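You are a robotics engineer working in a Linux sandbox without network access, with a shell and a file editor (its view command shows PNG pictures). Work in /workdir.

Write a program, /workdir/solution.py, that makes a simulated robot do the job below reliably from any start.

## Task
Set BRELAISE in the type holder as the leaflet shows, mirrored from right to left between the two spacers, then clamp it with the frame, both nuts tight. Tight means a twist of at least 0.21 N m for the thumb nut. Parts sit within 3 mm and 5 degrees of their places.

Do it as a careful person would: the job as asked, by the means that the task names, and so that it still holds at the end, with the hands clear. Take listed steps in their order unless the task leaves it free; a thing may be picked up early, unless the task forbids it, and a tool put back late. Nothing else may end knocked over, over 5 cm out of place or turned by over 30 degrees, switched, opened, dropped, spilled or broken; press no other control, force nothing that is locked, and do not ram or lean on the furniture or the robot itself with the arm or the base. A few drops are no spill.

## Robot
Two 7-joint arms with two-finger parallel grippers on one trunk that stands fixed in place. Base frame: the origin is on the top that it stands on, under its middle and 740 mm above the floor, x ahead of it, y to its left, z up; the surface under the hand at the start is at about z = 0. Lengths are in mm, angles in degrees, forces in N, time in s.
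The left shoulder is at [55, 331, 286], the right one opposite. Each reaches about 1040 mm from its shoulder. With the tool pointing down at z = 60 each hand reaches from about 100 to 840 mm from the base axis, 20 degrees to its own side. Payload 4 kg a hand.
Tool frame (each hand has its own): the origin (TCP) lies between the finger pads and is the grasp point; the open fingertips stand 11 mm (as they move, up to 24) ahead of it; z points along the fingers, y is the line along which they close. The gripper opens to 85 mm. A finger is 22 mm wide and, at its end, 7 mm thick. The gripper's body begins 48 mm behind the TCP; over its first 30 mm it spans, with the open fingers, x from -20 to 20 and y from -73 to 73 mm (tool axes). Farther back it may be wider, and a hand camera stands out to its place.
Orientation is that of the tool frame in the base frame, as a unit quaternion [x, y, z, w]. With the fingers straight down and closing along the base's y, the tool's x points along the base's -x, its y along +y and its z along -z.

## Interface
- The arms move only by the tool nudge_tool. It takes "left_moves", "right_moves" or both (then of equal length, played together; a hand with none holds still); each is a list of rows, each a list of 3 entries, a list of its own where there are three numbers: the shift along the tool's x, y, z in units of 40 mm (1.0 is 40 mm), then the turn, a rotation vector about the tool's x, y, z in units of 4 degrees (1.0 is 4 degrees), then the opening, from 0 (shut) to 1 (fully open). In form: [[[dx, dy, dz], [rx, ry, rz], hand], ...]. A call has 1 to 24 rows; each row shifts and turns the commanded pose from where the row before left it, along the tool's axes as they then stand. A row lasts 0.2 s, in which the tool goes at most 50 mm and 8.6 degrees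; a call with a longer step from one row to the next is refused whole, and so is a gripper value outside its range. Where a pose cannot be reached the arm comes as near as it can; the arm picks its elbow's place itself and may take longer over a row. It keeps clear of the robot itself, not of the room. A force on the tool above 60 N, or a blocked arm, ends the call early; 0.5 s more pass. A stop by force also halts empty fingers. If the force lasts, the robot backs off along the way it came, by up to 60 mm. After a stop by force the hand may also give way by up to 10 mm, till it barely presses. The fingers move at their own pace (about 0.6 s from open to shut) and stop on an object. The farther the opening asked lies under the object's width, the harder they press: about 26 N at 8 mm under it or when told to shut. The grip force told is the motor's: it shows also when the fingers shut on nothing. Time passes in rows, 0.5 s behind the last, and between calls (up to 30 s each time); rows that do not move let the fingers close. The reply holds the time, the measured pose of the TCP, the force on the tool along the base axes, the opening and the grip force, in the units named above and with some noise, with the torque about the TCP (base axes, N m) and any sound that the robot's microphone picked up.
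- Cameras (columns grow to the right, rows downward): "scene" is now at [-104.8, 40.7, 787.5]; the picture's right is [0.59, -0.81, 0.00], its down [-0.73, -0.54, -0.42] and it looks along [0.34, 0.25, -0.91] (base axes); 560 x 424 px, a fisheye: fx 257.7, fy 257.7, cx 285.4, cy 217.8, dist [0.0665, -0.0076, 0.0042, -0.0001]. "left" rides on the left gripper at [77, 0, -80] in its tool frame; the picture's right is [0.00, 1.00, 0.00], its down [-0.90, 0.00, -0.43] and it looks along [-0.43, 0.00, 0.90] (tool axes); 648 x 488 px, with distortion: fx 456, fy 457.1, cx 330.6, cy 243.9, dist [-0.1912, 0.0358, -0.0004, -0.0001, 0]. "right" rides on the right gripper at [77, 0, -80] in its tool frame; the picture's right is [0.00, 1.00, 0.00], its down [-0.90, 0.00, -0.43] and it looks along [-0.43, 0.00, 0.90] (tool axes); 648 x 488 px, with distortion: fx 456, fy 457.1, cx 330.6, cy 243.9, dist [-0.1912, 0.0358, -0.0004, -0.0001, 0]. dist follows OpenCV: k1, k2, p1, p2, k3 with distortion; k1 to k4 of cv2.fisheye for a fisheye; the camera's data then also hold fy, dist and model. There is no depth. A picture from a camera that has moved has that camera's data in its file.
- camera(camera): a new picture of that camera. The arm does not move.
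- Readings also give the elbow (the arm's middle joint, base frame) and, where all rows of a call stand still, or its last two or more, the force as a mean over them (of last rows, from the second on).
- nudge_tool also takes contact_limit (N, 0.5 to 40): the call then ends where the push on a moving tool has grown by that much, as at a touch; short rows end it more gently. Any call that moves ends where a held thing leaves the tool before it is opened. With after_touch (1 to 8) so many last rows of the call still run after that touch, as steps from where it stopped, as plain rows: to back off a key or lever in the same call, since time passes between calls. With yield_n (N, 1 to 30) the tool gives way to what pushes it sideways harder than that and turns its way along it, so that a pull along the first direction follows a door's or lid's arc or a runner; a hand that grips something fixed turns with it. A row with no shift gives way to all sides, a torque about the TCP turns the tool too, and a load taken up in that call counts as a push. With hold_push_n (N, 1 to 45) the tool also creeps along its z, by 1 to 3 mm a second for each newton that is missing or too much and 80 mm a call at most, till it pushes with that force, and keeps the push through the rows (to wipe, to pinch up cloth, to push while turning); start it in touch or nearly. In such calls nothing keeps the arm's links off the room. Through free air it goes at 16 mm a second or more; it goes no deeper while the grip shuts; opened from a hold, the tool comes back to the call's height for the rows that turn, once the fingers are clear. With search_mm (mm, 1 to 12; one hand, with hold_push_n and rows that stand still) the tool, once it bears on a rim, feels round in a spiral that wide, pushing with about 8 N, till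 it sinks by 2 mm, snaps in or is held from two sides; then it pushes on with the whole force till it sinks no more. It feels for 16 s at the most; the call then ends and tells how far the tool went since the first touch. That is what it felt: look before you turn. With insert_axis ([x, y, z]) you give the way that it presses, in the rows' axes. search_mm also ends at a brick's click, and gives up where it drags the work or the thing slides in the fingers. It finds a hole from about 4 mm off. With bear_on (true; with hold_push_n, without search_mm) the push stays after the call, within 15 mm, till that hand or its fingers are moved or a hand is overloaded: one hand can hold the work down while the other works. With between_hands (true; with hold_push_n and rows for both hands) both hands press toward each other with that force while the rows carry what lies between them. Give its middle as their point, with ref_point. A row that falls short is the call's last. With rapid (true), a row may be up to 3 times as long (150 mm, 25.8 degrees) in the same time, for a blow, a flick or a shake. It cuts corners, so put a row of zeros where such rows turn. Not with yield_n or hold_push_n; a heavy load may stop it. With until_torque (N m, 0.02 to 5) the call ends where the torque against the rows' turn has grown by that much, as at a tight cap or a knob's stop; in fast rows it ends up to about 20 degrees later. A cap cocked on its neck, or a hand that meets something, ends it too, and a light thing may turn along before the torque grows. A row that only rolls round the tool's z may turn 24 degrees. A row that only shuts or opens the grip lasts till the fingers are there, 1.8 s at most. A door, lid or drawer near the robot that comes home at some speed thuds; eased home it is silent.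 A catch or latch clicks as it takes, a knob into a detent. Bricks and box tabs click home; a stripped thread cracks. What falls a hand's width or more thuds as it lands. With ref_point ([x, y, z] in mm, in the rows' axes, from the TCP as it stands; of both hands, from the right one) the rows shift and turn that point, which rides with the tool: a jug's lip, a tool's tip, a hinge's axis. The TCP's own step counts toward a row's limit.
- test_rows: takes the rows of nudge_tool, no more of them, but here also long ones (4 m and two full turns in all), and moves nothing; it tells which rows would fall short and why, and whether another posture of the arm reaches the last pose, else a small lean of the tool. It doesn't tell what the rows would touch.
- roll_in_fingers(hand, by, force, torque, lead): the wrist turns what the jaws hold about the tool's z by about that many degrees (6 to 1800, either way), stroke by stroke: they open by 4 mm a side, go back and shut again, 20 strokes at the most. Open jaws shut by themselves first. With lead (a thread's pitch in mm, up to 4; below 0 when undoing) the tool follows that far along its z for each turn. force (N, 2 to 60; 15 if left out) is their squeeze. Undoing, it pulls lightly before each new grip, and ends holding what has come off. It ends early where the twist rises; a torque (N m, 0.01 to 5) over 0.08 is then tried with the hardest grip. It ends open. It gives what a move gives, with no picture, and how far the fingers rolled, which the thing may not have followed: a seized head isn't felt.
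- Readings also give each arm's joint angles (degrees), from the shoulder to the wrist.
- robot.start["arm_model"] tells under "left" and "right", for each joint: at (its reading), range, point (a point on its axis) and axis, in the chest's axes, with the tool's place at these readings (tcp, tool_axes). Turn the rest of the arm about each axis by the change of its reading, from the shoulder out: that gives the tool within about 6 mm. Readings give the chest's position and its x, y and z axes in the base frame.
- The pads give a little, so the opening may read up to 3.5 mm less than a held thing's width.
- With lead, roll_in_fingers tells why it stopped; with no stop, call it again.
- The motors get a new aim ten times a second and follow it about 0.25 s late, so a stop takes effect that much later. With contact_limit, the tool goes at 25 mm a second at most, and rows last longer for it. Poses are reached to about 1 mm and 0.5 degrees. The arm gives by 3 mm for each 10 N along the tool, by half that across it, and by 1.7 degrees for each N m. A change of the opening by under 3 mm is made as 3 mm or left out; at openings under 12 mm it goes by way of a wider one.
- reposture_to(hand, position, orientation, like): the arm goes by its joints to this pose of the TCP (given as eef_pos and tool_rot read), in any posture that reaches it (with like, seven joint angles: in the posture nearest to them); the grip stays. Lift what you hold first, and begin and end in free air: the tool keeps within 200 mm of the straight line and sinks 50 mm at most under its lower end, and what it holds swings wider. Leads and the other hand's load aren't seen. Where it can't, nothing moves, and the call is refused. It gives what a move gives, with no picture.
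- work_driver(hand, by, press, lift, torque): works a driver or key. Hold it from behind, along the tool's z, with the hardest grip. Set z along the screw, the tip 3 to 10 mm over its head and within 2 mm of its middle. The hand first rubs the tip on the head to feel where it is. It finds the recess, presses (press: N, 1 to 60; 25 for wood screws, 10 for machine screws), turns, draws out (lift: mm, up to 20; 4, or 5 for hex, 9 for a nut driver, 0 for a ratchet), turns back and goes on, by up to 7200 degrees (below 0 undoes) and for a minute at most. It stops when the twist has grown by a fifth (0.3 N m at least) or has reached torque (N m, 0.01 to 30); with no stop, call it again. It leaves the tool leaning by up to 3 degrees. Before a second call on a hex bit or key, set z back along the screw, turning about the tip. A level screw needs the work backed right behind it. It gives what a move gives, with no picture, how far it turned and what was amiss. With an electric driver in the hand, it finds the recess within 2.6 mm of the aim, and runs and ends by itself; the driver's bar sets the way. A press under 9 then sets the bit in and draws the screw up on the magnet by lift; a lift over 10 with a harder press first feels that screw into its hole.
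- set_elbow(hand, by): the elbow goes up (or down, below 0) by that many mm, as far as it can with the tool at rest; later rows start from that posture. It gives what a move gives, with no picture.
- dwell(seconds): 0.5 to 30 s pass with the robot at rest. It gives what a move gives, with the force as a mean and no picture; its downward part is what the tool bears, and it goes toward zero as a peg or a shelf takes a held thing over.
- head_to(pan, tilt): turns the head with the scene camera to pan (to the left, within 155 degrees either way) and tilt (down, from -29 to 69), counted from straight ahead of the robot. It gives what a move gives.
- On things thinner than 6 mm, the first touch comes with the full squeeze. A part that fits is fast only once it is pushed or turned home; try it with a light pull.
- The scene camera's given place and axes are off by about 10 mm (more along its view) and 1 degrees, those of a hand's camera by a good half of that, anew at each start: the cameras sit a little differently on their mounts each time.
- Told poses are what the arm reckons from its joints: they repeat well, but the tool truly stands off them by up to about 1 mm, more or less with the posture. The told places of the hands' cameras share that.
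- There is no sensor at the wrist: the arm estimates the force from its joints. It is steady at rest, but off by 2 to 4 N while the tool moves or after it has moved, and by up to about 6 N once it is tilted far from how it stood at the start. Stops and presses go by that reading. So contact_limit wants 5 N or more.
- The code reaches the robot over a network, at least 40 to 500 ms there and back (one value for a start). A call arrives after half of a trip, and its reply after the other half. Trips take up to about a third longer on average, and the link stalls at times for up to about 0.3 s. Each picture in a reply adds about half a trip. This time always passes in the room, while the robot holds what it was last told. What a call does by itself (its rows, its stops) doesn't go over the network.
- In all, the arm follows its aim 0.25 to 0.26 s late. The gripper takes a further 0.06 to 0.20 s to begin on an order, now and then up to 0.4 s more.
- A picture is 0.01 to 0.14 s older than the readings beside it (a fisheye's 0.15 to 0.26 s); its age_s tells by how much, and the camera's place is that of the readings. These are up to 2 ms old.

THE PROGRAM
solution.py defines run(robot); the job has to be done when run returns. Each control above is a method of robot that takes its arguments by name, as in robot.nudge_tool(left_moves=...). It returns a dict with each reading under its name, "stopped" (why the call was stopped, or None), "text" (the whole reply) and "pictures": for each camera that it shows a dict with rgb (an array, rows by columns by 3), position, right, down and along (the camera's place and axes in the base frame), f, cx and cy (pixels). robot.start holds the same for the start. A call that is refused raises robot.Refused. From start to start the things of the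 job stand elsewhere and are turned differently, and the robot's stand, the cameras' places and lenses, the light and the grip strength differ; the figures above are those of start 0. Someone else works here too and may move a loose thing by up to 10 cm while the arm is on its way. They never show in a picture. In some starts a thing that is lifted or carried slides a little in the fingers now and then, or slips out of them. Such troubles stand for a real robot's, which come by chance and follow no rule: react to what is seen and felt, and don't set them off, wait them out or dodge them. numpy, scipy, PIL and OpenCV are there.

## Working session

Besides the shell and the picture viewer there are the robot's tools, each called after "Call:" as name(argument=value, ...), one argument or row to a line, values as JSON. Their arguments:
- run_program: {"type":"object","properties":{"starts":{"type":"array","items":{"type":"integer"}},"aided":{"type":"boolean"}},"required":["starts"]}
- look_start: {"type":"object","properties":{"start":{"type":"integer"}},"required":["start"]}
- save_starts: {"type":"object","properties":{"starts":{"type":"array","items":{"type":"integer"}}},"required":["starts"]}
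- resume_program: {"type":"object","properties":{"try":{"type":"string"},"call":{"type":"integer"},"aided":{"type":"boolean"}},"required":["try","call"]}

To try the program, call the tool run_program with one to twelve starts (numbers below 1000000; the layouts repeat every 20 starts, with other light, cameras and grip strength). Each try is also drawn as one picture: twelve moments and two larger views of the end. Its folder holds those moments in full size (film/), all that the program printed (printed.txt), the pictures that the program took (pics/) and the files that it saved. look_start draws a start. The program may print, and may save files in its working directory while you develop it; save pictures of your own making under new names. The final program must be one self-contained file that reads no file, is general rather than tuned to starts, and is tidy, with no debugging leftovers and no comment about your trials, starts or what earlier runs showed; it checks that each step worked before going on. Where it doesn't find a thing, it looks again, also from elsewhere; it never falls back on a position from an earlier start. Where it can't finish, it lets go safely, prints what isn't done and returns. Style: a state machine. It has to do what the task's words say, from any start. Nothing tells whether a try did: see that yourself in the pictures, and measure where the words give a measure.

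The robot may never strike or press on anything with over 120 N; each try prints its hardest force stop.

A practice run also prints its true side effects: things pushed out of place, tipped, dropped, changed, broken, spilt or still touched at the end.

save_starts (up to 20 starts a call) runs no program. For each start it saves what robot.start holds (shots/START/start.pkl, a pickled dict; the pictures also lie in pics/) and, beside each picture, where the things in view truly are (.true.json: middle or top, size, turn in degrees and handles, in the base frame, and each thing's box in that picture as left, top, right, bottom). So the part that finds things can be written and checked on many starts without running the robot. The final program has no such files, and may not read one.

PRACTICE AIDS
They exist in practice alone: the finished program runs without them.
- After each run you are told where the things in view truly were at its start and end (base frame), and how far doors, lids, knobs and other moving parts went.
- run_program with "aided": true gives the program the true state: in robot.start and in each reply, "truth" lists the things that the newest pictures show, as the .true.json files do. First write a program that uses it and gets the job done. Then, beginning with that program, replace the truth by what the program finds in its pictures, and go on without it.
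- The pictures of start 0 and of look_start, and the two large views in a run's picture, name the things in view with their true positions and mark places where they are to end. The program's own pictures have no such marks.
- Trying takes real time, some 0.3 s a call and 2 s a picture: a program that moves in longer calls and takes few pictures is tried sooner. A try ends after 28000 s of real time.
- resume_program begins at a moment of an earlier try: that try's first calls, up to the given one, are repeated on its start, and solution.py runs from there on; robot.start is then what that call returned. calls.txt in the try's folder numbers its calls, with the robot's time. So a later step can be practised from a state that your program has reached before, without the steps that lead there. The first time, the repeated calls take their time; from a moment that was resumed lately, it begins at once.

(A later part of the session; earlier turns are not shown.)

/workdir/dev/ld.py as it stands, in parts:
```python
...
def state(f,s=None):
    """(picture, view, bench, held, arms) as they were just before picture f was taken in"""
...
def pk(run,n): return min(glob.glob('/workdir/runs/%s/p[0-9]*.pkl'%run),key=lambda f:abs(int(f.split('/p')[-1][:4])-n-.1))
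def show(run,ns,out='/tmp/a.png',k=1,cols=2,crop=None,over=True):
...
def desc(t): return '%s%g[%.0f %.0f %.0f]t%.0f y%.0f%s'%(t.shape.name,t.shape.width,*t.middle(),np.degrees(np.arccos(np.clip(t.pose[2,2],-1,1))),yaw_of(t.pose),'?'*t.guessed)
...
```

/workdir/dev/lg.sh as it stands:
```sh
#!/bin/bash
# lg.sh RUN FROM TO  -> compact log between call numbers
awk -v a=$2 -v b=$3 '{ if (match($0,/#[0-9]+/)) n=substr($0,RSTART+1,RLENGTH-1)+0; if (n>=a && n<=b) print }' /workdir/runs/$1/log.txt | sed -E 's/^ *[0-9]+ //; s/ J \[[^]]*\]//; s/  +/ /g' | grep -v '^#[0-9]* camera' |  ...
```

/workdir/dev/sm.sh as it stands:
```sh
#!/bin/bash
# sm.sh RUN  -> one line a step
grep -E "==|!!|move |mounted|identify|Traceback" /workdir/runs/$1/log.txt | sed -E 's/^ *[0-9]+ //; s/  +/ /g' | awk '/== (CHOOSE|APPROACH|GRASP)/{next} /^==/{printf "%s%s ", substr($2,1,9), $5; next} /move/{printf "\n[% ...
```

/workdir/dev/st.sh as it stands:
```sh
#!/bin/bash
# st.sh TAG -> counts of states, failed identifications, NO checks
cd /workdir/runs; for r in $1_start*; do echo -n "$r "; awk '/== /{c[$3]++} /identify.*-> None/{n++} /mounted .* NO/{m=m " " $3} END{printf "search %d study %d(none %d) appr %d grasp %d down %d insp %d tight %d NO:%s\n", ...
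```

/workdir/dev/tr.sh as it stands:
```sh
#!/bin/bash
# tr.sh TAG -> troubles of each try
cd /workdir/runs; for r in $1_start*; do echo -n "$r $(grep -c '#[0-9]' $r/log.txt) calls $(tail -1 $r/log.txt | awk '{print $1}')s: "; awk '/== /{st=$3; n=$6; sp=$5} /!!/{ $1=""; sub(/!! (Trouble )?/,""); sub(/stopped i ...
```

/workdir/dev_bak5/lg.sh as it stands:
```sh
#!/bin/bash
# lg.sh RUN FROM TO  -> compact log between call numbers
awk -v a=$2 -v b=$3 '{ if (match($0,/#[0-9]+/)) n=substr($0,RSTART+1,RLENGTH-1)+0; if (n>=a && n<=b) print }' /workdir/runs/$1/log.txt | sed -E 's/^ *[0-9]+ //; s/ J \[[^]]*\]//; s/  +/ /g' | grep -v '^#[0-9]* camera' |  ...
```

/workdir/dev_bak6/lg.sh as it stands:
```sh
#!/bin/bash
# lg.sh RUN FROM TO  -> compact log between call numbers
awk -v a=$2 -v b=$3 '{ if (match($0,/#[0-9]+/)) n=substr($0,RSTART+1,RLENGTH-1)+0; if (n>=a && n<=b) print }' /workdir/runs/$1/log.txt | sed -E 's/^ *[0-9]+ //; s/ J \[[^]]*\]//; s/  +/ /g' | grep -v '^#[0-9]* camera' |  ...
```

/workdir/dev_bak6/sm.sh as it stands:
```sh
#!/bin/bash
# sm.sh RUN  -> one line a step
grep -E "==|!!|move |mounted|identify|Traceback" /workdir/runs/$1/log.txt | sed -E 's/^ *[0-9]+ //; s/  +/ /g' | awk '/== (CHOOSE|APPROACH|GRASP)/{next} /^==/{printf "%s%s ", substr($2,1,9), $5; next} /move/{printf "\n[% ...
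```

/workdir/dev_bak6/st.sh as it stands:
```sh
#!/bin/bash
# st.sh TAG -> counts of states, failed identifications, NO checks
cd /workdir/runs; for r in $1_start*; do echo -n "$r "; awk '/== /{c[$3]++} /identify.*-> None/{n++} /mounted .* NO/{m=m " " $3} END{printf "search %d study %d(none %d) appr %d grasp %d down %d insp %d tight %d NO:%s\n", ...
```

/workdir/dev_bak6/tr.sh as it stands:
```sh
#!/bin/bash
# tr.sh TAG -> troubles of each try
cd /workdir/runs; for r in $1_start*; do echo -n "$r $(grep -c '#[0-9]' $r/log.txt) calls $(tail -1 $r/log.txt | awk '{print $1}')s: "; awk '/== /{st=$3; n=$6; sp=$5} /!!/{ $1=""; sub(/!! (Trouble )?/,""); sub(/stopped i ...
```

Call:
run_program(
  starts=[92,93,94,95,96,97,98,99,100,101,102,103],
  aided=true,
)

```text
start 92: the program ran to its end; ended at 1533 s after 464 calls; force stops 0; side effects: none; picture: runs/024_start92/film.png
truly, at the start (base frame, mm): type holder middle [223.0, 126.0, 22.0], turned 98.0 degrees; letter b block middle [300.0, 406.0, 16.0], turned -94.0 degrees; letter r block middle [233.0, 318.0, 16.0], turned -94.0 degrees; letter e block middle [297.0, 361.0, 16.0], turned -94.0 degrees; letter l block middle [239.0, 410.0, 16.0], turned -94.0 degrees; letter a block middle [302.0, 452.0, 16.0], turned -94.0 degrees; letter i block middle [241.0, 456.0, 16.0], turned -94.0 degrees; letter e block middle [294.0, 315.0, 16.0], turned -94.0 degrees; blank spacer middle [175.0, 368.0, 14.0], turned -94.0 degrees; blank spacer middle [172.0, 322.0, 14.0], turned -94.0 degrees; clamp frame middle [192.0, -167.0, 19.0], turned -90.0 degrees; thumb nut middle [263.0, -97.0, 12.0], turned -90.0 degrees; thumb nut middle [263.0, -177.0, 12.0], turned -90.0 degrees; foil type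 leaflet middle [507.0, -195.0, 133.0], turned -104.0 degrees; face cloth middle [246.0, 616.0, 18.0], its own corners [[344.0, 704.0, 16.0], [155.0, 705.0, 7.0], [146.0, 553.0, 7.0], [344.0, 526.0, 11.0]], 39% lying open; face cloth tray middle [245.0, 615.0, 20.0], turned -90.0 degrees
truly, at the end (base frame, mm): type holder middle [223.0, 126.0, 22.0], turned 98.0 degrees; letter b block middle [254.0, 192.0, 28.0], turned 98.0 degrees; letter r block middle [256.0, 174.0, 28.0], turned 98.0 degrees; letter e block middle [271.0, 73.0, 28.0], turned 98.0 degrees; letter l block middle [261.0, 140.0, 28.0], turned 98.0 degrees; letter a block middle [264.0, 122.0, 28.0], turned 98.0 degrees; letter i block middle [266.0, 105.0, 28.0], turned 98.0 degrees; letter s block middle [268.0, 91.0, 28.0], turned -82.0 degrees; letter e block middle [258.0, 156.0, 28.0], turned 98.0 degrees; blank spacer middle [251.0, 208.0, 26.0], turned -82.0 degrees; blank spacer middle [272.0, 58.0, 26.0], turned -82.0 degrees; clamp frame middle [262.0, 133.0, 29.0], turned -82.0 degrees; thumb nut middle [277.0, 27.0, 39.0], turned 142.0 degrees; thumb nut middle [247.0, 237.0, 39.0], turned 63.0 degrees; face cloth middle [246.0, 616.0, 18.0], its own corners [[344.0, 704.0, 16.0], [155.0, 705.0, 7.0], [146.0, 553.0, 7.0], [344.0, 526.0, 11.0]], 39% lying open; face cloth tray middle [245.0, 615.0, 20.0], turned -90.0 degrees

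start 93: the program ran to its end; ended at 1596 s after 511 calls; force stops 0; side effects: none; picture: runs/024_start93/film.png
truly, at the start (base frame, mm): type holder middle [235.0, 12.0, 22.0], turned -91.0 degrees; letter b block middle [294.0, 314.0, 16.0], turned -90.0 degrees; letter r block middle [232.0, 222.0, 16.0], turned -90.0 degrees; letter e block middle [294.0, 268.0, 16.0], turned -90.0 degrees; letter l block middle [210.0, 368.0, 16.0], turned 10.0 degrees; letter a block middle [294.0, 360.0, 16.0], turned -90.0 degrees; letter i block middle [252.0, 351.0, 16.0], turned 149.0 degrees; letter s block middle [172.0, 360.0, 16.0], turned -90.0 degrees; letter e block middle [284.0, 227.0, 16.0], turned 89.0 degrees; blank spacer middle [172.0, 268.0, 14.0], turned -90.0 degrees; blank spacer middle [171.0, 222.0, 14.0], turned -90.0 degrees; clamp frame middle [192.0, -267.0, 19.0], turned -90.0 degrees; thumb nut middle [263.0, -197.0, 12.0], turned -90.0 degrees; thumb nut middle [263.0, -277.0, 12.0], turned -90.0 degrees; face cloth middle [246.0, 516.0, 18.0], its own corners [[344.0, 604.0, 16.0], [155.0, 605.0, 7.0], [146.0, 453.0, 7.0], [344.0, 426.0, 11.0]], 39% lying open; face cloth tray middle [245.0, 515.0, 20.0], turned -90.0 degrees
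truly, at the end (base frame, mm): type holder middle [235.0, 12.0, 22.0], turned -90.0 degrees; letter b block middle [196.0, -49.0, 28.0], turned -90.0 degrees; letter r block middle [196.0, -30.0, 28.0], turned -90.0 degrees; letter e block middle [196.0, -12.0, 28.0], turned -90.0 degrees; letter l block middle [196.0, 4.0, 28.0], turned -90.0 degrees; letter a block middle [196.0, 23.0, 28.0], turned -90.0 degrees; letter i block middle [197.0, 39.0, 28.0], turned -90.0 degrees; letter s block middle [197.0, 54.0, 28.0], turned -90.0 degrees; letter e block middle [197.0, 71.0, 28.0], turned -90.0 degrees; blank spacer middle [196.0, -65.0, 26.0], turned -90.0 degrees; clamp frame middle [196.0, 11.0, 29.0], turned -90.0 degrees; thumb nut middle [197.0, 118.0, 39.0], turned 25.0 degrees; thumb nut middle [195.0, -94.0, 39.0], turned 16.0 degrees; face cloth middle [246.0, 516.0, 18.0], its own corners [[344.0, 604.0, 16.0], [155.0, 605.0, 7.0], [146.0, 453.0, 7.0], [344.0, 426.0, 11.0]], 39% lying open; face cloth tray middle [245.0, 515.0, 20.0], turned -90.0 degrees
GRASP: the right hand was stopped: stopped in row 5 (right hand): the held thing left the tool; the commanded pose is now the measured one
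GRASP: the right hand was stopped: stopped in row 4 (right hand): the held thing left the tool; the commanded pose is now the measured one
GRASP: the left hand was stopped: stopped in row 5 (left hand): the held thing left the tool; the commanded pose is now the measured one
GRASP: the right hand was stopped: stopped in row 5 (right hand): the held thing left the tool; the commanded pose is now the measured one

start 94: the program ran to its end; ended at 2588 s after 858 calls; force stops 0; side effects: none; picture: runs/024_start94/film.png
truly, at the start (base frame, mm): type holder middle [231.0, -168.0, 22.0], turned -85.0 degrees; letter b block middle [297.0, 122.0, 16.0], turned -87.0 degrees; letter r block middle [240.0, 28.0, 16.0], turned -87.0 degrees; letter e block middle [299.0, 76.0, 16.0], turned -87.0 degrees; letter l block middle [236.0, 120.0, 16.0], turned -87.0 degrees; letter a block middle [294.0, 168.0, 16.0], turned -87.0 degrees; letter i block middle [225.0, 149.0, 16.0], turned -69.0 degrees; letter s block middle [173.0, 163.0, 16.0], turned -87.0 degrees; letter e block middle [301.0, 30.0, 16.0], turned -87.0 degrees; blank spacer middle [177.0, 71.0, 14.0], turned -87.0 degrees; blank spacer middle [188.0, 34.0, 14.0], turned -135.0 degrees; clamp frame middle [192.0, -467.0, 19.0], turned -90.0 degrees; thumb nut middle [263.0, -397.0, 12.0], turned -90.0 degrees; thumb nut middle [263.0, -477.0, 12.0], turned -90.0 degrees; foil type leaflet middle [418.0, -527.0, 133.0], turned -88.0 degrees; letter p block middle [238.0, 74.0, 16.0], turned -87.0 degrees
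truly, at the end (base frame, mm): type holder middle [231.0, -168.0, 22.0], turned -85.0 degrees; letter b block middle [197.0, -232.0, 28.0], turned -85.0 degrees; letter r block middle [195.0, -213.0, 28.0], turned -85.0 degrees; letter e block middle [186.0, -112.0, 28.0], turned -85.0 degrees; letter l block middle [193.0, -179.0, 28.0], turned -85.0 degrees; letter a block middle [191.0, -161.0, 28.0], turned -85.0 degrees; letter s block middle [188.0, -129.0, 28.0], turned -85.0 degrees; letter e block middle [194.0, -195.0, 28.0], turned -85.0 degrees; blank spacer middle [185.0, -95.0, 26.0], turned -85.0 degrees; blank spacer middle [198.0, -248.0, 26.0], turned 95.0 degrees; clamp frame middle [192.0, -467.0, 19.0], turned -90.0 degrees; thumb nut middle [263.0, -397.0, 12.0], turned -90.0 degrees; thumb nut middle [263.0, -477.0, 12.0], turned -90.0 degrees; type clamp tray middle [220.0, -467.0, 8.0], turned -90.0 degrees; foil type leaflet middle [424.0, -537.0, 133.0], turned -90.0 degrees
STUDY: the left hand was stopped: out of reach
Not done: the frame isn't mounted
Not done: the nut isn't mounted
Not done: the nut isn't mounted

start 95: the program ran to its end; ended at 1568 s after 458 calls; force stops 0; side effects: none; picture: runs/024_start95/film.png
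truly, at the start (base frame, mm): type holder middle [281.0, -36.0, 22.0], turned -91.0 degrees; letter b block middle [351.0, 258.0, 16.0], turned -90.0 degrees; letter r block middle [290.0, 166.0, 16.0], turned -90.0 degrees; letter e block middle [351.0, 212.0, 16.0], turned -90.0 degrees; letter l block middle [346.0, 297.0, 16.0], turned -69.0 degrees; letter a block middle [182.0, 329.0, 12.0], turned -170.0 degrees; letter i block middle [290.0, 304.0, 16.0], turned -90.0 degrees; letter s block middle [229.0, 304.0, 16.0], turned -90.0 degrees; letter e block middle [351.0, 166.0, 16.0], turned -90.0 degrees; blank spacer middle [229.0, 212.0, 14.0], turned -90.0 degrees; blank spacer middle [229.0, 166.0, 14.0], turned -90.0 degrees; clamp frame middle [242.0, -317.0, 19.0], turned -90.0 degrees; thumb nut middle [302.0, -212.0, 12.0], turned -176.0 degrees; thumb nut middle [313.0, -327.0, 12.0], turned -90.0 degrees; foil type leaflet middle [543.0, -296.0, 133.0], turned -90.0 degrees; letter p block middle [290.0, 212.0, 16.0], turned -90.0 degrees
truly, at the end (base frame, mm): type holder middle [281.0, -36.0, 22.0], turned -91.0 degrees; letter b block middle [241.0, -96.0, 28.0], turned -91.0 degrees; letter r block middle [241.0, -78.0, 28.0], turned -91.0 degrees; letter l block middle [242.0, -43.0, 28.0], turned -91.0 degrees; letter a block middle [242.0, -25.0, 28.0], turned -91.0 degrees; letter i block middle [242.0, -8.0, 28.0], turned -91.0 degrees; letter s block middle [242.0, 6.0, 28.0], turned -91.0 degrees; letter e block middle [242.0, -60.0, 28.0], turned -91.0 degrees; blank spacer middle [241.0, -112.0, 26.0], turned -91.0 degrees; clamp frame middle [242.0, -36.0, 29.0], turned -91.0 degrees; thumb nut middle [243.0, 71.0, 40.0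], turned -53.0 degrees; thumb nut middle [240.0, -141.0, 39.0], turned -153.0 degrees; face cloth middle [296.0, 466.0, 18.0], its own corners [[394.0, 554.0, 16.0], [205.0, 555.0, 7.0], [196.0, 403.0, 7.0], [394.0, 376.0, 11.0]], 39% lying open; face cloth tray middle [295.0, 465.0, 20.0], turned -90.0 degrees

start 96: the program ran to its end; ended at 1417 s after 457 calls; force stops 0; side effects: none; picture: runs/024_start96/film.png
truly, at the start (base frame, mm): type holder middle [279.0, -184.0, 22.0], turned -89.0 degrees; letter b block middle [315.0, 105.0, 16.0], turned 120.0 degrees; letter r block middle [304.0, 18.0, 16.0], turned -78.0 degrees; letter e block middle [354.0, 75.0, 16.0], turned -78.0 degrees; letter l block middle [182.0, 187.0, 12.0], turned 145.0 degrees; letter a block middle [183.0, -16.0, 12.0], turned 164.0 degrees; letter i block middle [276.0, 152.0, 16.0], turned -78.0 degrees; letter s block middle [216.0, 140.0, 16.0], turned -78.0 degrees; letter e block middle [364.0, 30.0, 16.0], turned -78.0 degrees; blank spacer middle [235.0, 50.0, 14.0], turned -78.0 degrees; blank spacer middle [250.0, -9.0, 14.0], turned 121.0 degrees; clamp frame middle [242.0, -467.0, 19.0], turned -90.0 degrees; thumb nut middle [319.0, -403.0, 12.0], turned 131.0 degrees; thumb nut middle [313.0, -477.0, 12.0], turned -90.0 degrees; foil type leaflet middle [515.0, -481.0, 133.0], turned -95.0 degrees; letter p block middle [295.0, 63.0, 16.0], turned -78.0 degrees
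truly, at the end (base frame, mm): type holder middle [279.0, -184.0, 22.0], turned -89.0 degrees; letter b block middle [241.0, -245.0, 28.0], turned -89.0 degrees; letter r block middle [241.0, -226.0, 28.0], turned -89.0 degrees; letter e block middle [239.0, -125.0, 28.0], turned -89.0 degrees; letter l block middle [241.0, -192.0, 28.0], turned -89.0 degrees; letter a block middle [240.0, -173.0, 28.0], turned -89.0 degrees; letter i block middle [240.0, -157.0, 28.0], turned -89.0 degrees; letter s block middle [240.0, -142.0, 28.0], turned -89.0 degrees; letter e block middle [241.0, -208.0, 28.0], turned -89.0 degrees; blank spacer middle [241.0, -261.0, 26.0], turned 91.0 degrees; clamp frame middle [240.0, -185.0, 29.0], turned -89.0 degrees; thumb nut middle [239.0, -78.0, 39.0], turned -143.0 degrees; thumb nut middle [242.0, -290.0, 39.0], turned 21.0 degrees; type clamp tray middle [270.0, -467.0, 8.0], turned -90.0 degrees
GRASP: the fingers missed the spacer

start 97: the program ran to its end; ended at 1457 s after 424 calls; force stops 0; side effects: none; picture: runs/024_start97/film.png
truly, at the start (base frame, mm): type holder middle [261.0, -152.0, 22.0], turned 5.0 degrees; letter b block middle [351.0, 158.0, 16.0], turned -90.0 degrees; letter r block middle [290.0, 66.0, 16.0], turned -90.0 degrees; letter e block middle [181.0, 152.0, 12.0], turned -7.0 degrees; letter l block middle [271.0, 168.0, 16.0], turned 157.0 degrees; letter a block middle [351.0, 204.0, 16.0], turned -90.0 degrees; letter i block middle [290.0, 204.0, 16.0], turned -90.0 degrees; letter s block middle [229.0, 204.0, 16.0], turned -90.0 degrees; letter e block middle [351.0, 66.0, 16.0], turned -90.0 degrees; blank spacer middle [229.0, 112.0, 14.0], turned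 -90.0 degrees; blank spacer middle [229.0, 66.0, 14.0], turned -90.0 degrees; clamp frame middle [243.0, -406.0, 19.0], turned -85.0 degrees; thumb nut middle [308.0, -330.0, 12.0], turned -85.0 degrees; thumb nut middle [314.0, -410.0, 12.0], turned -85.0 degrees; foil type leaflet middle [493.0, -506.0, 133.0], turned -90.0 degrees; letter p block middle [290.0, 112.0, 16.0], turned -90.0 degrees
truly, at the end (base frame, mm): type holder middle [261.0, -152.0, 22.0], turned 5.0 degrees; letter b block middle [325.0, -186.0, 28.0], turned 5.0 degrees; letter r block middle [306.0, -188.0, 28.0], turned 5.0 degrees; letter e block middle [288.0, -189.0, 28.0], turned 5.0 degrees; letter l block middle [272.0, -191.0, 28.0], turned 5.0 degrees; letter a block middle [254.0, -193.0, 28.0], turned 5.0 degrees; letter i block middle [237.0, -194.0, 28.0], turned -175.0 degrees; letter s block middle [222.0, -195.0, 28.0], turned -175.0 degrees; letter e block middle [205.0, -197.0, 28.0], turned 5.0 degrees; blank spacer middle [341.0, -185.0, 26.0], turned -175.0 degrees; blank spacer middle [190.0, -198.0, 26.0], turned -175.0 degrees; clamp frame middle [264.0, -191.0, 29.0], turned 5.0 degrees; thumb nut middle [159.0, -201.0, 40.0], turned 14.0 degrees; thumb nut middle [370.0, -182.0, 39.0], turned 85.0 degrees; type clamp tray middle [271.0, -403.0, 8.0], turned -85.0 degrees
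GRASP: the right hand was stopped: stopped in row 5 (right hand): the held thing left the tool; the commanded pose is now the measured one
GRASP: the fingers missed the letter L

start 98: the program ran to its end; ended at 1492 s after 439 calls; force stops 0; side effects: none; picture: runs/024_start98/film.png
truly, at the start (base frame, mm): type holder middle [228.0, -127.0, 22.0], turned -95.0 degrees; letter b block middle [303.0, 175.0, 16.0], turned -90.0 degrees; letter r block middle [213.0, 90.0, 16.0], turned 34.0 degrees; letter e block middle [303.0, 129.0, 16.0], turned -90.0 degrees; letter l block middle [242.0, 176.0, 16.0], turned -90.0 degrees; letter a block middle [303.0, 221.0, 16.0], turned -90.0 degrees; letter i block middle [222.0, 228.0, 16.0], turned 179.0 degrees; letter s block middle [259.0, 234.0, 16.0], turned -104.0 degrees; letter e block middle [303.0, 83.0, 16.0], turned -90.0 degrees; blank spacer middle [181.0, 130.0, 14.0], turned -90.0 degrees; blank spacer middle [166.0, 97.0, 14.0], turned 85.0 degrees; clamp frame middle [192.0, -417.0, 19.0], turned -90.0 degrees; thumb nut middle [253.0, -305.0, 12.0], turned -33.0 degrees; thumb nut middle [263.0, -427.0, 12.0], turned -90.0 degrees; foil type leaflet middle [534.0, -398.0, 133.0], turned -90.0 degrees; letter p block middle [242.0, 130.0, 16.0], turned -90.0 degrees
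truly, at the end (base frame, mm): type holder middle [228.0, -127.0, 22.0], turned -95.0 degrees; letter b block middle [184.0, -185.0, 28.0], turned -95.0 degrees; letter r block middle [186.0, -166.0, 28.0], turned -95.0 degrees; letter e block middle [195.0, -65.0, 28.0], turned -95.0 degrees; letter l block middle [188.0, -132.0, 28.0], turned -95.0 degrees; letter a block middle [190.0, -113.0, 28.0], turned -95.0 degrees; letter i block middle [192.0, -97.0, 28.0], turned 85.0 degrees; letter s block middle [193.0, -82.0, 28.0], turned -95.0 degrees; letter e block middle [187.0, -148.0, 28.0], turned -95.0 degrees; blank spacer middle [182.0, -200.0, 26.0], turned 85.0 degrees; clamp frame middle [190.0, -124.0, 29.0], turned 85.0 degrees; thumb nut middle [198.0, -18.0, 39.0], turned 11.0 degrees; thumb nut middle [180.0, -230.0, 40.0], turned 45.0 degrees; type clamp tray middle [220.0, -417.0, 8.0], turned -90.0 degrees
GRASP: the fingers missed the letter L

start 99: the program ran to its end; ended at 1272 s after 407 calls; force stops 0; side effects: none; picture: runs/024_start99/film.png
truly, at the start (base frame, mm): type holder middle [219.0, 23.0, 22.0], turned -92.0 degrees; letter b block middle [301.0, 308.0, 16.0], turned -90.0 degrees; letter r block middle [240.0, 216.0, 16.0], turned -90.0 degrees; letter e block middle [280.0, 258.0, 16.0], turned -160.0 degrees; letter l block middle [240.0, 308.0, 16.0], turned -90.0 degrees; letter a block middle [301.0, 354.0, 16.0], turned -90.0 degrees; letter i block middle [224.0, 345.0, 16.0], turned 125.0 degrees; letter s block middle [179.0, 354.0, 16.0], turned -90.0 degrees; letter e block middle [301.0, 216.0, 16.0], turned -90.0 degrees; blank spacer middle [179.0, 262.0, 14.0], turned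 -90.0 degrees; blank spacer middle [179.0, 216.0, 14.0], turned -90.0 degrees; clamp frame middle [192.0, -267.0, 19.0], turned -90.0 degrees; thumb nut middle [270.0, -162.0, 12.0], turned -79.0 degrees; thumb nut middle [263.0, -277.0, 12.0], turned -90.0 degrees; face cloth middle [246.0, 516.0, 18.0], its own corners [[344.0, 604.0, 16.0], [155.0, 605.0, 7.0], [146.0, 453.0, 7.0], [344.0, 426.0, 11.0]], 39% lying open; face cloth tray middle [245.0, 515.0, 20.0], turned -90.0 degrees
truly, at the end (base frame, mm): type holder middle [219.0, 23.0, 22.0], turned -92.0 degrees; letter b block middle [178.0, -36.0, 28.0], turned -92.0 degrees; letter r block middle [178.0, -18.0, 28.0], turned -92.0 degrees; letter l block middle [180.0, 16.0, 28.0], turned -92.0 degrees; letter a block middle [181.0, 35.0, 28.0], turned -92.0 degrees; letter i block middle [181.0, 51.0, 28.0], turned -92.0 degrees; letter s block middle [181.0, 66.0, 28.0], turned -92.0 degrees; letter e block middle [183.0, 83.0, 28.0], turned -92.0 degrees; blank spacer middle [177.0, -52.0, 26.0], turned -92.0 degrees; blank spacer middle [183.0, 99.0, 26.0], turned -92.0 degrees; clamp frame middle [180.0, 24.0, 29.0], turned -92.0 degrees; thumb nut middle [184.0, 130.0, 40.0], turned -29.0 degrees; thumb nut middle [176.0, -82.0, 39.0], turned 9.0 degrees; face cloth middle [246.0, 516.0, 18.0], its own corners [[344.0, 604.0, 16.0], [155.0, 605.0, 7.0], [146.0, 453.0, 7.0], [344.0, 426.0, 11.0]], 39% lying open; face cloth tray middle [245.0, 515.0, 20.0], turned -90.0 degrees

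start 100: the program ran to its end; ended at 1729 s after 522 calls; force stops 0; side effects: none; picture: runs/024_start100/film.png
truly, at the start (base frame, mm): type holder middle [225.0, 228.0, 22.0], turned -94.0 degrees; letter b block middle [232.0, 535.0, 16.0], turned 32.0 degrees; letter e block middle [301.0, 462.0, 16.0], turned -90.0 degrees; letter l block middle [1.0, 401.0, 12.0], turned 125.0 degrees; letter a block middle [301.0, 554.0, 16.0], turned -90.0 degrees; letter i block middle [181.0, 600.0, 12.0], turned -93.0 degrees; letter s block middle [131.0, 546.0, 12.0], turned 164.0 degrees; letter e block middle [301.0, 416.0, 16.0], turned -90.0 degrees; blank spacer middle [186.0, 456.0, 14.0], turned -99.0 degrees; clamp frame middle [190.0, -82.0, 19.0], turned -94.0 degrees; thumb nut middle [264.0, 19.0, 12.0], turned 53.0 degrees; thumb nut middle [261.0, -98.0, 12.0], turned -94.0 degrees; foil type leaflet middle [482.0, -101.0, 133.0], turned -97.0 degrees; face cloth middle [246.0, 716.0, 18.0], its own corners [[344.0, 804.0, 16.0], [155.0, 805.0, 7.0], [146.0, 653.0, 7.0], [344.0, 626.0, 11.0]], 39% lying open; face cloth tray middle [245.0, 715.0, 20.0], turned -90.0 degrees; type clamp tray middle [218.0, -84.0, 8.0], turned -94.0 degrees
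truly, at the end (base frame, mm): type holder middle [225.0, 228.0, 22.0], turned -94.0 degrees; letter b block middle [181.0, 170.0, 28.0], turned -94.0 degrees; letter r block middle [182.0, 189.0, 28.0], turned -94.0 degrees; letter e block middle [190.0, 290.0, 28.0], turned -94.0 degrees; letter l block middle [185.0, 223.0, 28.0], turned -94.0 degrees; letter a block middle [186.0, 241.0, 28.0], turned -94.0 degrees; letter i block middle [187.0, 258.0, 28.0], turned 86.0 degrees; letter s block middle [189.0, 273.0, 28.0], turned 86.0 degrees; letter e block middle [184.0, 206.0, 28.0], turned -94.0 degrees; blank spacer middle [180.0, 154.0, 26.0], turned 86.0 degrees; blank spacer middle [191.0, 305.0, 26.0], turned -94.0 degrees; clamp frame middle [185.0, 231.0, 29.0], turned -94.0 degrees; thumb nut middle [193.0, 336.0, 39.0], turned -47.0 degrees; thumb nut middle [178.0, 125.0, 39.0], turned 38.0 degrees; face cloth middle [246.0, 716.0, 18.0], its own corners [[344.0, 804.0, 16.0], [155.0, 805.0, 7.0], [146.0, 653.0, 7.0], [344.0, 626.0, 11.0]], 39% lying open; face cloth tray middle [245.0, 715.0, 20.0], turned -90.0 degrees

start 101: the program ran to its end; ended at 1478 s after 470 calls; force stops 0; side effects: none; picture: runs/024_start101/film.png
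truly, at the start (base frame, mm): type holder middle [264.0, -186.0, 22.0], turned -85.0 degrees; letter b block middle [181.0, 16.0, 12.0], turned -177.0 degrees; letter r block middle [306.0, 11.0, 16.0], turned -117.0 degrees; letter e block middle [351.0, 62.0, 16.0], turned -90.0 degrees; letter l block middle [306.0, 107.0, 16.0], turned 22.0 degrees; letter a block middle [357.0, 126.0, 16.0], turned 89.0 degrees; letter i block middle [290.0, 154.0, 16.0], turned -90.0 degrees; letter s block middle [216.0, 164.0, 16.0], turned 150.0 degrees; letter e block middle [351.0, 16.0, 16.0], turned -90.0 degrees; blank spacer middle [229.0, 62.0, 14.0], turned -90.0 degrees; blank spacer middle [229.0, 16.0, 14.0], turned -90.0 degrees; clamp frame middle [242.0, -467.0, 19.0], turned -90.0 degrees; thumb nut middle [313.0, -397.0, 12.0], turned -90.0 degrees; thumb nut middle [313.0, -477.0, 12.0], turned -90.0 degrees; foil type leaflet middle [505.0, -465.0, 133.0], turned -87.0 degrees; letter p block middle [290.0, 62.0, 16.0], turned -90.0 degrees
truly, at the end (base frame, mm): type holder middle [264.0, -186.0, 22.0], turned -85.0 degrees; letter b block middle [231.0, -249.0, 28.0], turned -85.0 degrees; letter r block middle [230.0, -231.0, 28.0], turned -85.0 degrees; letter e block middle [228.0, -213.0, 28.0], turned -85.0 degrees; letter l block middle [227.0, -197.0, 28.0], turned -85.0 degrees; letter a block middle [225.0, -178.0, 28.0], turned -85.0 degrees; letter i block middle [223.0, -162.0, 28.0], turned -85.0 degrees; letter s block middle [222.0, -147.0, 28.0], turned 95.0 degrees; letter e block middle [220.0, -130.0, 28.0], turned -85.0 degrees; blank spacer middle [232.0, -265.0, 26.0], turned -85.0 degrees; clamp frame middle [226.0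, -189.0, 29.0], turned 95.0 degrees; thumb nut middle [217.0, -83.0, 39.0], turned -172.0 degrees; thumb nut middle [235.0, -295.0, 39.0], turned 23.0 degrees; type clamp tray middle [270.0, -467.0, 8.0], turned -90.0 degrees
GRASP: the left hand was stopped: stopped in row 5 (left hand): the held thing left the tool; the commanded pose is now the measured one
GRASP: the fingers missed the letter I

start 102: the program ran to its end; ended at 1731 s after 524 calls; force stops 0; side effects: none; picture: runs/024_start102/film.png
truly, at the start (base frame, mm): type holder middle [229.0, -182.0, 22.0], turned -88.0 degrees; letter b block middle [185.0, -29.0, 12.0], turned 92.0 degrees; letter r block middle [228.0, 11.0, 16.0], turned -79.0 degrees; letter e block middle [301.0, 62.0, 16.0], turned -90.0 degrees; letter l block middle [240.0, 108.0, 16.0], turned -90.0 degrees; letter a block middle [301.0, 154.0, 16.0], turned -90.0 degrees; letter i block middle [280.0, 104.0, 16.0], turned -27.0 degrees; letter s block middle [194.0, 159.0, 16.0], turned 83.0 degrees; letter e block middle [301.0, 16.0, 16.0], turned -90.0 degrees; blank spacer middle [179.0, 62.0, 14.0], turned -90.0 degrees; blank spacer middle [179.0, 16.0, 14.0], turned -90.0 degrees; clamp frame middle [192.0, -467.0, 19.0], turned -90.0 degrees; thumb nut middle [265.0, -388.0, 12.0], turned -177.0 degrees; thumb nut middle [263.0, -477.0, 12.0], turned -90.0 degrees; foil type leaflet middle [469.0, -520.0, 133.0], turned -94.0 degrees; type clamp tray middle [220.0, -467.0, 8.0], turned -90.0 degrees
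truly, at the end (base frame, mm): type holder middle [229.0, -182.0, 22.0], turned -88.0 degrees; letter b block middle [192.0, -244.0, 28.0], turned -88.0 degrees; letter r block middle [191.0, -225.0, 28.0], turned -88.0 degrees; letter e block middle [188.0, -124.0, 28.0], turned -88.0 degrees; letter l block middle [190.0, -191.0, 28.0], turned -88.0 degrees; letter a block middle [189.0, -172.0, 28.0], turned -88.0 degrees; letter i block middle [189.0, -156.0, 28.0], turned -88.0 degrees; letter s block middle [189.0, -141.0, 28.0], turned 92.0 degrees; letter e block middle [191.0, -207.0, 28.0], turned -88.0 degrees; blank spacer middle [192.0, -260.0, 26.0], turned -88.0 degrees; clamp frame middle [190.0, -183.0, 29.0], turned 92.0 degrees; thumb nut middle [187.0, -77.0, 40.0], turned 35.0 degrees; thumb nut middle [193.0, -289.0, 40.0], turned 59.0 degrees; type clamp tray middle [220.0, -467.0, 8.0], turned -90.0 degrees; foil type leaflet middle [469.0, -520.0, 133.0], turned -94.0 degrees
SET_BLOCK: the left hand was stopped: stopped in row 8 (left hand): the held thing left the tool; the commanded pose is now the measured one

start 103: the program ran to its end; ended at 1516 s after 437 calls; force stops 0; side effects: none; picture: runs/024_start103/film.png
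truly, at the start (base frame, mm): type holder middle [234.0, 25.0, 22.0], turned -90.0 degrees; letter b block middle [288.0, 314.0, 16.0], turned -89.0 degrees; letter r block middle [229.0, 221.0, 16.0], turned -89.0 degrees; letter e block middle [267.0, 174.0, 12.0], turned 81.0 degrees; letter l block middle [227.0, 313.0, 16.0], turned -89.0 degrees; letter a block middle [287.0, 360.0, 16.0], turned -89.0 degrees; letter i block middle [226.0, 359.0, 16.0], turned -89.0 degrees; letter s block middle [165.0, 357.0, 16.0], turned -89.0 degrees; letter e block middle [290.0, 222.0, 16.0], turned -89.0 degrees; blank spacer middle [167.0, 265.0, 14.0], turned -89.0 degrees; blank spacer middle [168.0, 219.0, 14.0], turned -89.0 degrees; clamp frame middle [192.0, -267.0, 19.0], turned -90.0 degrees; thumb nut middle [263.0, -197.0, 12.0], turned -90.0 degrees; thumb nut middle [263.0, -277.0, 12.0], turned -90.0 degrees; face cloth middle [246.0, 516.0, 18.0], its own corners [[344.0, 604.0, 16.0], [155.0, 605.0, 7.0], [146.0, 453.0, 7.0], [344.0, 426.0, 11.0]], 39% lying open; face cloth tray middle [245.0, 515.0, 20.0], turned -90.0 degrees
truly, at the end (base frame, mm): type holder middle [234.0, 25.0, 22.0], turned -90.0 degrees; letter b block middle [195.0, -36.0, 28.0], turned -90.0 degrees; letter r block middle [195.0, -17.0, 28.0], turned -90.0 degrees; letter e block middle [196.0, 84.0, 28.0], turned -90.0 degrees; letter l block middle [195.0, 17.0, 28.0], turned -90.0 degrees; letter a block middle [195.0, 36.0, 28.0], turned -90.0 degrees; letter s block middle [196.0, 67.0, 28.0], turned -90.0 degrees; clamp frame middle [195.0, 24.0, 29.0], turned -90.0 degrees; thumb nut middle [195.0, 131.0, 39.0], turned 95.0 degrees; thumb nut middle [195.0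, -81.0, 39.0], turned 18.0 degrees; face cloth middle [246.0, 516.0, 18.0], its own corners [[344.0, 604.0, 16.0], [155.0, 605.0, 7.0], [146.0, 453.0, 7.0], [344.0, 426.0, 11.0]], 39% lying open; face cloth tray middle [245.0, 515.0, 20.0], turned -90.0 degrees
```

```bash
cd /workdir/dev; ./tr.sh 024 300; ./st.sh 024; ./sm.sh 024_start94 700 | tail -4; grep -n "step 10" ../runs/024_start94/log.txt | head -24 | cut -c1-60 | tr '\n' ';'
```

```text
024_start100 522 calls 2987s: 
024_start101 470 calls 2757s: GRASP@47/1:SLIP; GRASP@155/6:the fingers missed the I; 

024_start102 524 calls 3316s: SET_B@142/5:SLIP; 

024_start103 437 calls 2840s: 
024_start92 464 calls 2804s: 
024_start93 511 calls 3040s: GRASP@61/1:SLIP; GRASP@72/1:SLIP; GRASP@177/5:SLIP; GRASP@244/7:SLIP; 

024_start94 858 calls 3647s: STUDY@836/10:stop:out of reach; 

Not done: the frame isn't mounted
024_start95 458 calls 2885s: 
024_start96 457 calls 2606s: GRASP@31/0:the fingers missed the spacer; 

024_start97 424 calls 2767s: GRASP@57/1:SLIP; GRASP@124/4:the fingers missed the L; 

024_start98 439 calls 2865s: GRASP@136/4:the fingers missed the L; 

024_start99 407 calls 2468s: 
024_start100 search 4 study 5(none 0) appr 19 grasp 19 down 6 insp 1 tight 8 NO:
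024_start101 search 1 study 5(none 0) appr 17 grasp 17 down 2 insp 2 tight 8 NO:
024_start102 search 6 study 7(none 2) appr 18 grasp 18 down 4 insp 2 tight 10 NO:
024_start103 search 2 study 6(none 1) appr 16 grasp 15 down 2 insp 1 tight 8 NO:
024_start92 search 2 study 4(none 0) appr 18 grasp 18 down 5 insp 1 tight 7 NO:
024_start93 search 0 study 5(none 1) appr 19 grasp 19 down 2 insp 3 tight 8 NO:
024_start94 search 96 study 66(none 62) appr 10 grasp 10 down 0 insp 1 tight 0 NO:
024_start95 search 3 study 6(none 2) appr 15 grasp 15 down 2 insp 1 tight 8 NO:
024_start96 search 1 study 5(none 0) appr 17 grasp 16 down 2 insp 1 tight 7 NO:
024_start97 search 1 study 4(none 0) appr 15 grasp 15 down 0 insp 1 tight 7 NO:
024_start98 search 1 study 4(none 0) appr 16 grasp 16 down 2 insp 1 tight 8 NO:
024_start99 search 1 study 4(none 0) appr 14 grasp 14 down 1 insp 1 tight 7 NO:
[l S [172.24163.85,15.47] M t16c56] SET_BLOCK@177 CHECK@186 {S [-0.9 -0.3 0. 0. 0. -0. ]} 
[l E [298.5876.47,15.51] M t0c3] SET_BLOCK@193 CHECK@202 {E [ 0.1 -0.2 0. 0. 0. 0.1]} 
[l spacer [176.6471.52,14. M t0c15] SET_BLOCK@209 CHECK@221 {spacer [-0.4 0. 0. 0. 0. -0.1]} INSPECT@222 {spacer [-1.2 -0.4 0. 0. 0. 0.1]} {B [-0.8 0.1 0. 0. -0. 0.2]} {R [-0.7 0. 0.1 0.1 -0. 0.1]} {E [-0.6 -0.2 0.1 0.1 -0. 0. ]} {L [-0.7 0.1 0.1 0. 0. -0. ]} {A [-0.7 -0.2 0.1 0. -0. -0.2]} {I [-0.7 -0.2 0.1 0. -0. 0. ]} {S [-0.5 -0.3 0.1 0. -0. 0.2]} {E [-0.7 -0.2 0.1 0. 0. -0.7]} {spacer [-1.1 -0.2 0. 0. 0. -0.5]} SEARCH@229 SEARCH@231 SEARCH@233 SEARCH@233 SEARCH@235 SEARCH@235 SEARCH@235 STUDY@238  identify 3 [ 187. -299. 11.] -> None TRUE [] 10s SEARCH@258 SEARCH@261 STUDY@261  identify 2 [ 178. -327. 2.] -> None TRUE [] 36s SEARCH@273 STUDY@273  identify 2 [ 265. -328. 2.] -> None TRUE

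388: 748 == CHECK step 10 @221;392: 753 == CHOOSE step 10 @222;393: 753 == INSPECT step 10 @222;414: 797 == CHOOSE step 10 @229;415: 797 == SEARCH step 10 @229;419: 808 == CHOOSE step 10 @231;420: 808 == SEARCH step 10 @231;424: 821 == CHOOSE step 10 @233;425: 821 == SEARCH step 10 @233;426: 821 == CHOOSE step 10 @233;427: 821 == SEARCH step 10 @233;431: 830 == CHOOSE step 10 @235;432: 830 == SEARCH step 10 @235;433: 830 == CHOOSE step 10 @235;434: 830 == SEARCH step 10 @235;435: 830 == CHOOSE step 10 @235;436: 830 == SEARCH step 10 @235;441: 847 == CHOOSE step 10 @238;442: 847 == STUDY step 10 @238;468: 942 == CHOOSE step 10 @258;469: 942 == SEARCH step 10 @258;474: 953 == CHOOSE step 10 @261;475: 953 == SEARCH step 10 @261;476: 953 == STUDY step 10 @261;
```

```bash
cd /workdir/dev; ./lg.sh 024_start94 1 14 150; ./lg.sh 024_start94 228 262 150; cat > /tmp/t.py <<'E'
from ld import *
r='024_start94'
p,v,b,held,A=state(pk(r,231)); print([ (desc(t),t.doubt) for t in b.large.values()]); print(b.table.reshape(-1,2).round().tolist())
show(r,[231,233,235,238],cols=2)
E
python - < /tmp/t.py
```

```text
#1 t1 nudge l 4 [454.1, 70.8, 351.0] F [-0.9, -0.7, -1.1] w 85.2 
#2 t7 nudge l 24 [350.6, 620.2, 318.1] F [0.1, -0.2, 0.6] w 85.2 
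#3 t10 nudge l 13 [125.3, 704.5, 301.1] F [0.8, -0.6, 1.2] w 85.2 
#4 t13 reposture l 0 [125.8, 704.8, 300.4] F [0.1, -0.6, 0.8] w 85.2 
#5 t14 nudge r 4 [557.5, -431.5, 349.9] F [-0.5, -0.9, -0.9] w 85.2 
#6 t18 reposture r 0 [557.9, -431.6, 349.7] F [-0.3, -1.0, -1.0] w 85.2 
#7 t22 nudge r 21 [125.7, -704.7, 299.8] F [-0.2, -0.4, 0.3] w 85.2 
#8 t24 head r 0 {'pan': 0, 'tilt': 62} [125.9, -704.7, 299.8] F [-0.2, -0.4, 0.3] w 85.2 
#9 t25 dwell r 0 {'seconds': 0.5} [125.9, -704.7, 299.8] F [-0.2, -0.3, 0.3] w 85.2 
#11 t27 head r 0 {'pan': 25, 'tilt': 58} [125.9, -704.7, 299.8] F [-0.2, -0.4, 0.3] w 85.2 
#12 t28 dwell r 0 {'seconds': 0.5} [125.9, -704.7, 299.8] F [-0.1, -0.4, 0.4] w 85.2 
#14 t31 head r 0 {'pan': -25, 'tilt': 58} [125.9, -704.7, 299.8] F [-0.1, -0.5, 0.3] w 85.2 
#228 t440 reposture l 0 [135.3, -174.2, 171.6] F [1.3, 0.0, 1.0] w 85.2 
 holder [ 191.88 -170.56] -85.28 d [-0.14 0.37 -0.18] loose PTL h4
 mounted spacer [-1.2 -0.4 0. 0. 0. 0.1]
 mounted B [-0.8 0.1 0. 0. -0. 0.2]
 mounted R [-0.7 0. 0.1 0.1 -0. 0.1]
 mounted E [-0.6 -0.2 0.1 0.1 -0. 0. ]
 mounted L [-0.7 0.1 0.1 0. 0. -0. ]
 mounted A [-0.7 -0.2 0.1 0. -0. -0.2]
 mounted I [-0.7 -0.2 0.1 0. -0. 0. ]
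 mounted S [-0.5 -0.3 0.1 0. -0. 0.2]
 mounted E [-0.7 -0.2 0.1 0. 0. -0.7]
 mounted spacer [-1.1 -0.2 0. 0. 0. -0.5]
== CHOOSE step 10 @229
== SEARCH step 10 @229
#230 t450 nudge l 23 [205.9, -296.0, 233.4] F [-0.5, 1.0, 1.5] w 85.2 
 holder [ 193.22 -170.97] -85.20 d [0.52 1.29 0.07] loose (s)?PTL h4
== CHOOSE step 10 @231
== SEARCH step 10 @231
#232 t455 nudge l 8 [343.9, -290.8, 234.0] F [-1.0, 0.5, 1.0] w 85.2 
 holder [ 192.07 -170.13] -84.88 d [-0.93 -1.07 0.33] loose PTL h7
== CHOOSE step 10 @233
== SEARCH step 10 @233
== CHOOSE step 10 @233
== SEARCH step 10 @233
#234 t460 nudge l 10 [412.8, -272.9, 231.6] F [-0.7, -0.4, 0.7] w 85.2 
 holder [ 193.15 -170.41] -85.10 d [ 0.38 1.05 -0.22] loose PTL h8
== CHOOSE step 10 @235
== SEARCH step 10 @235
== CHOOSE step 10 @235
== SEARCH step 10 @235
== CHOOSE step 10 @235
== SEARCH step 10 @235
#236 t468 nudge l 24 [113.6, -215.0, 447.3] F [0.0, 1.4, 2.9] w 85.2 
#237 t472 nudge l 13 [-25.9, -219.7, 225.3] F [-1.7, 0.3, 2.0] w 85.2 
 holder [ 192.65 -172.26] -85.20 d [ 1.8 -0.65 -0.1 ] loose (s)?PTL h9
== CHOOSE step 10 @238
== STUDY step 10 @238
#239 t480 nudge l 24 [97.3, -37.6, 302.2] F [-1.0, -0.5, 1.7] w 85.2 
#240 t482 nudge l 12 [221.5, -290.7, 143.0] F [-0.4, 0.3, 0.7] w 85.2 
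 holder [ 192.6 -171.77] -85.17 d [-0.49 -0.01 0.03] loose PTL h9
#242 t491 nudge l 20 [181.4, -268.6, 144.6] F [-1.0, -0.6, 1.1] w 85.2 
#243 t494 reposture l 0 [180.5, -269.3, 144.7] F [-0.1, -0.5, 0.9] w 85.2 
 holder [ 191.91 -171.56] -84.91 d [-0.27 -0.67 0.26] loose PTL h10
#245 t503 nudge l 24 [512.0, 482.0, 245.4] F [0.6, 0.0, 1.1] w 85.2 
#246 t507 nudge l 17 [125.6, 704.2, 300.2] F [0.6, -1.3, 1.2] w 85.2 
#247 t509 reposture l 0 [126.1, 704.1, 299.9] F [-0.6, -1.0, 1.1] w 85.2 
#248 t515 nudge r 24 [434.5, -227.8, 261.4] F [-0.2, -1.2, -0.4] w 85.2 
#249 t518 nudge r 10 [427.0, -207.6, 105.0] F [-0.6, 0.5, 0.6] w 85.2 
#250 t520 reposture r 0 [428.1, -207.4, 104.7] F [-1.6, -0.3, -0.5] w 85.2 
#251 t521 nudge r 4 [427.7, -207.4, 104.6] F [-1.7, -0.2, -0.6] w 85.2 
#253 t523 nudge r 4 [427.1, -207.8, 105.3] F [-0.7, -0.8, -0.8] w 38.0 
 calib True [-1.85 0.44 3.73 0.07 0.42 0.01] [192. 187. 175.]
#255 t530 nudge r 24 [201.9, -363.3, 370.8] F [-0.2, -0.8, -1.7] w 85.2 
#256 t533 nudge r 13 [197.1, -359.5, 132.5] F [-0.1, 0.4, -0.9] w 85.2 
#257 t535 reposture r 0 [198.3, -360.5, 132.0] F [-0.4, 0.9, -1.1] w 85.2 
 holder [ 192.44 -171.01] -85.06 d [-0.5 0.57 -0.15] loose PTL h11
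 identify 3 [ 187. -299. 11.] -> None TRUE [] 10s
== CHOOSE step 10 @258
== SEARCH step 10 @258
#259 t546 nudge r 16 [-14.1, -429.4, 212.1] F [-0.2, 0.3, -1.1] w 85.2 
#260 t548 reposture r 0 [-13.9, -429.2, 211.7] F [-0.5, 0.3, -1.3] w 85.2 
 holder [ 192.44 -171.01] -85.06 d [ 0. 0. -0.] loose PTL h11
== CHOOSE step 10 @261
== SEARCH step 10 @261
== STUDY step 10 @261
#262 t554 nudge r 24 [192.9, -372.2, 136.8] F [1.4, -1.7, -0.3] w 85.2 
[('leaflet0[426 -515 113]t0 y-88', 12.0), ('holder0[232 -167 22]t0 y-85', 0.0), ('cloth tray0[246 317 25]t0 y90', 1.0), ('type tray0[238 97 6]t0 y93', 1.0), ('clamp tray0[220 -466 8]t0 y90', 1.0)]
[[679.0, 413.0], [676.0, 454.0], [670.0, 463.0], [665.0, 466.0], [653.0, 468.0], [538.0, 471.0], [333.0, 472.0], [-93.0, 473.0], [-122.0, 469.0], [-124.0, 465.0], [-126.0, 457.0], [-128.0, 446.0], [-129.0, 431.0], [-130.0, 337.0], [-130.0, 311.0], [-125.0, -192.0], [-123.0, -202.0], [-120.0, -208.0], [-19.0, -367.0], [-17.0, -371.0], [-1.0, -373.0], [654.0, -393.0], [660.0, -389.0], [665.0, -381.0], [676.0, -361.0]]
```

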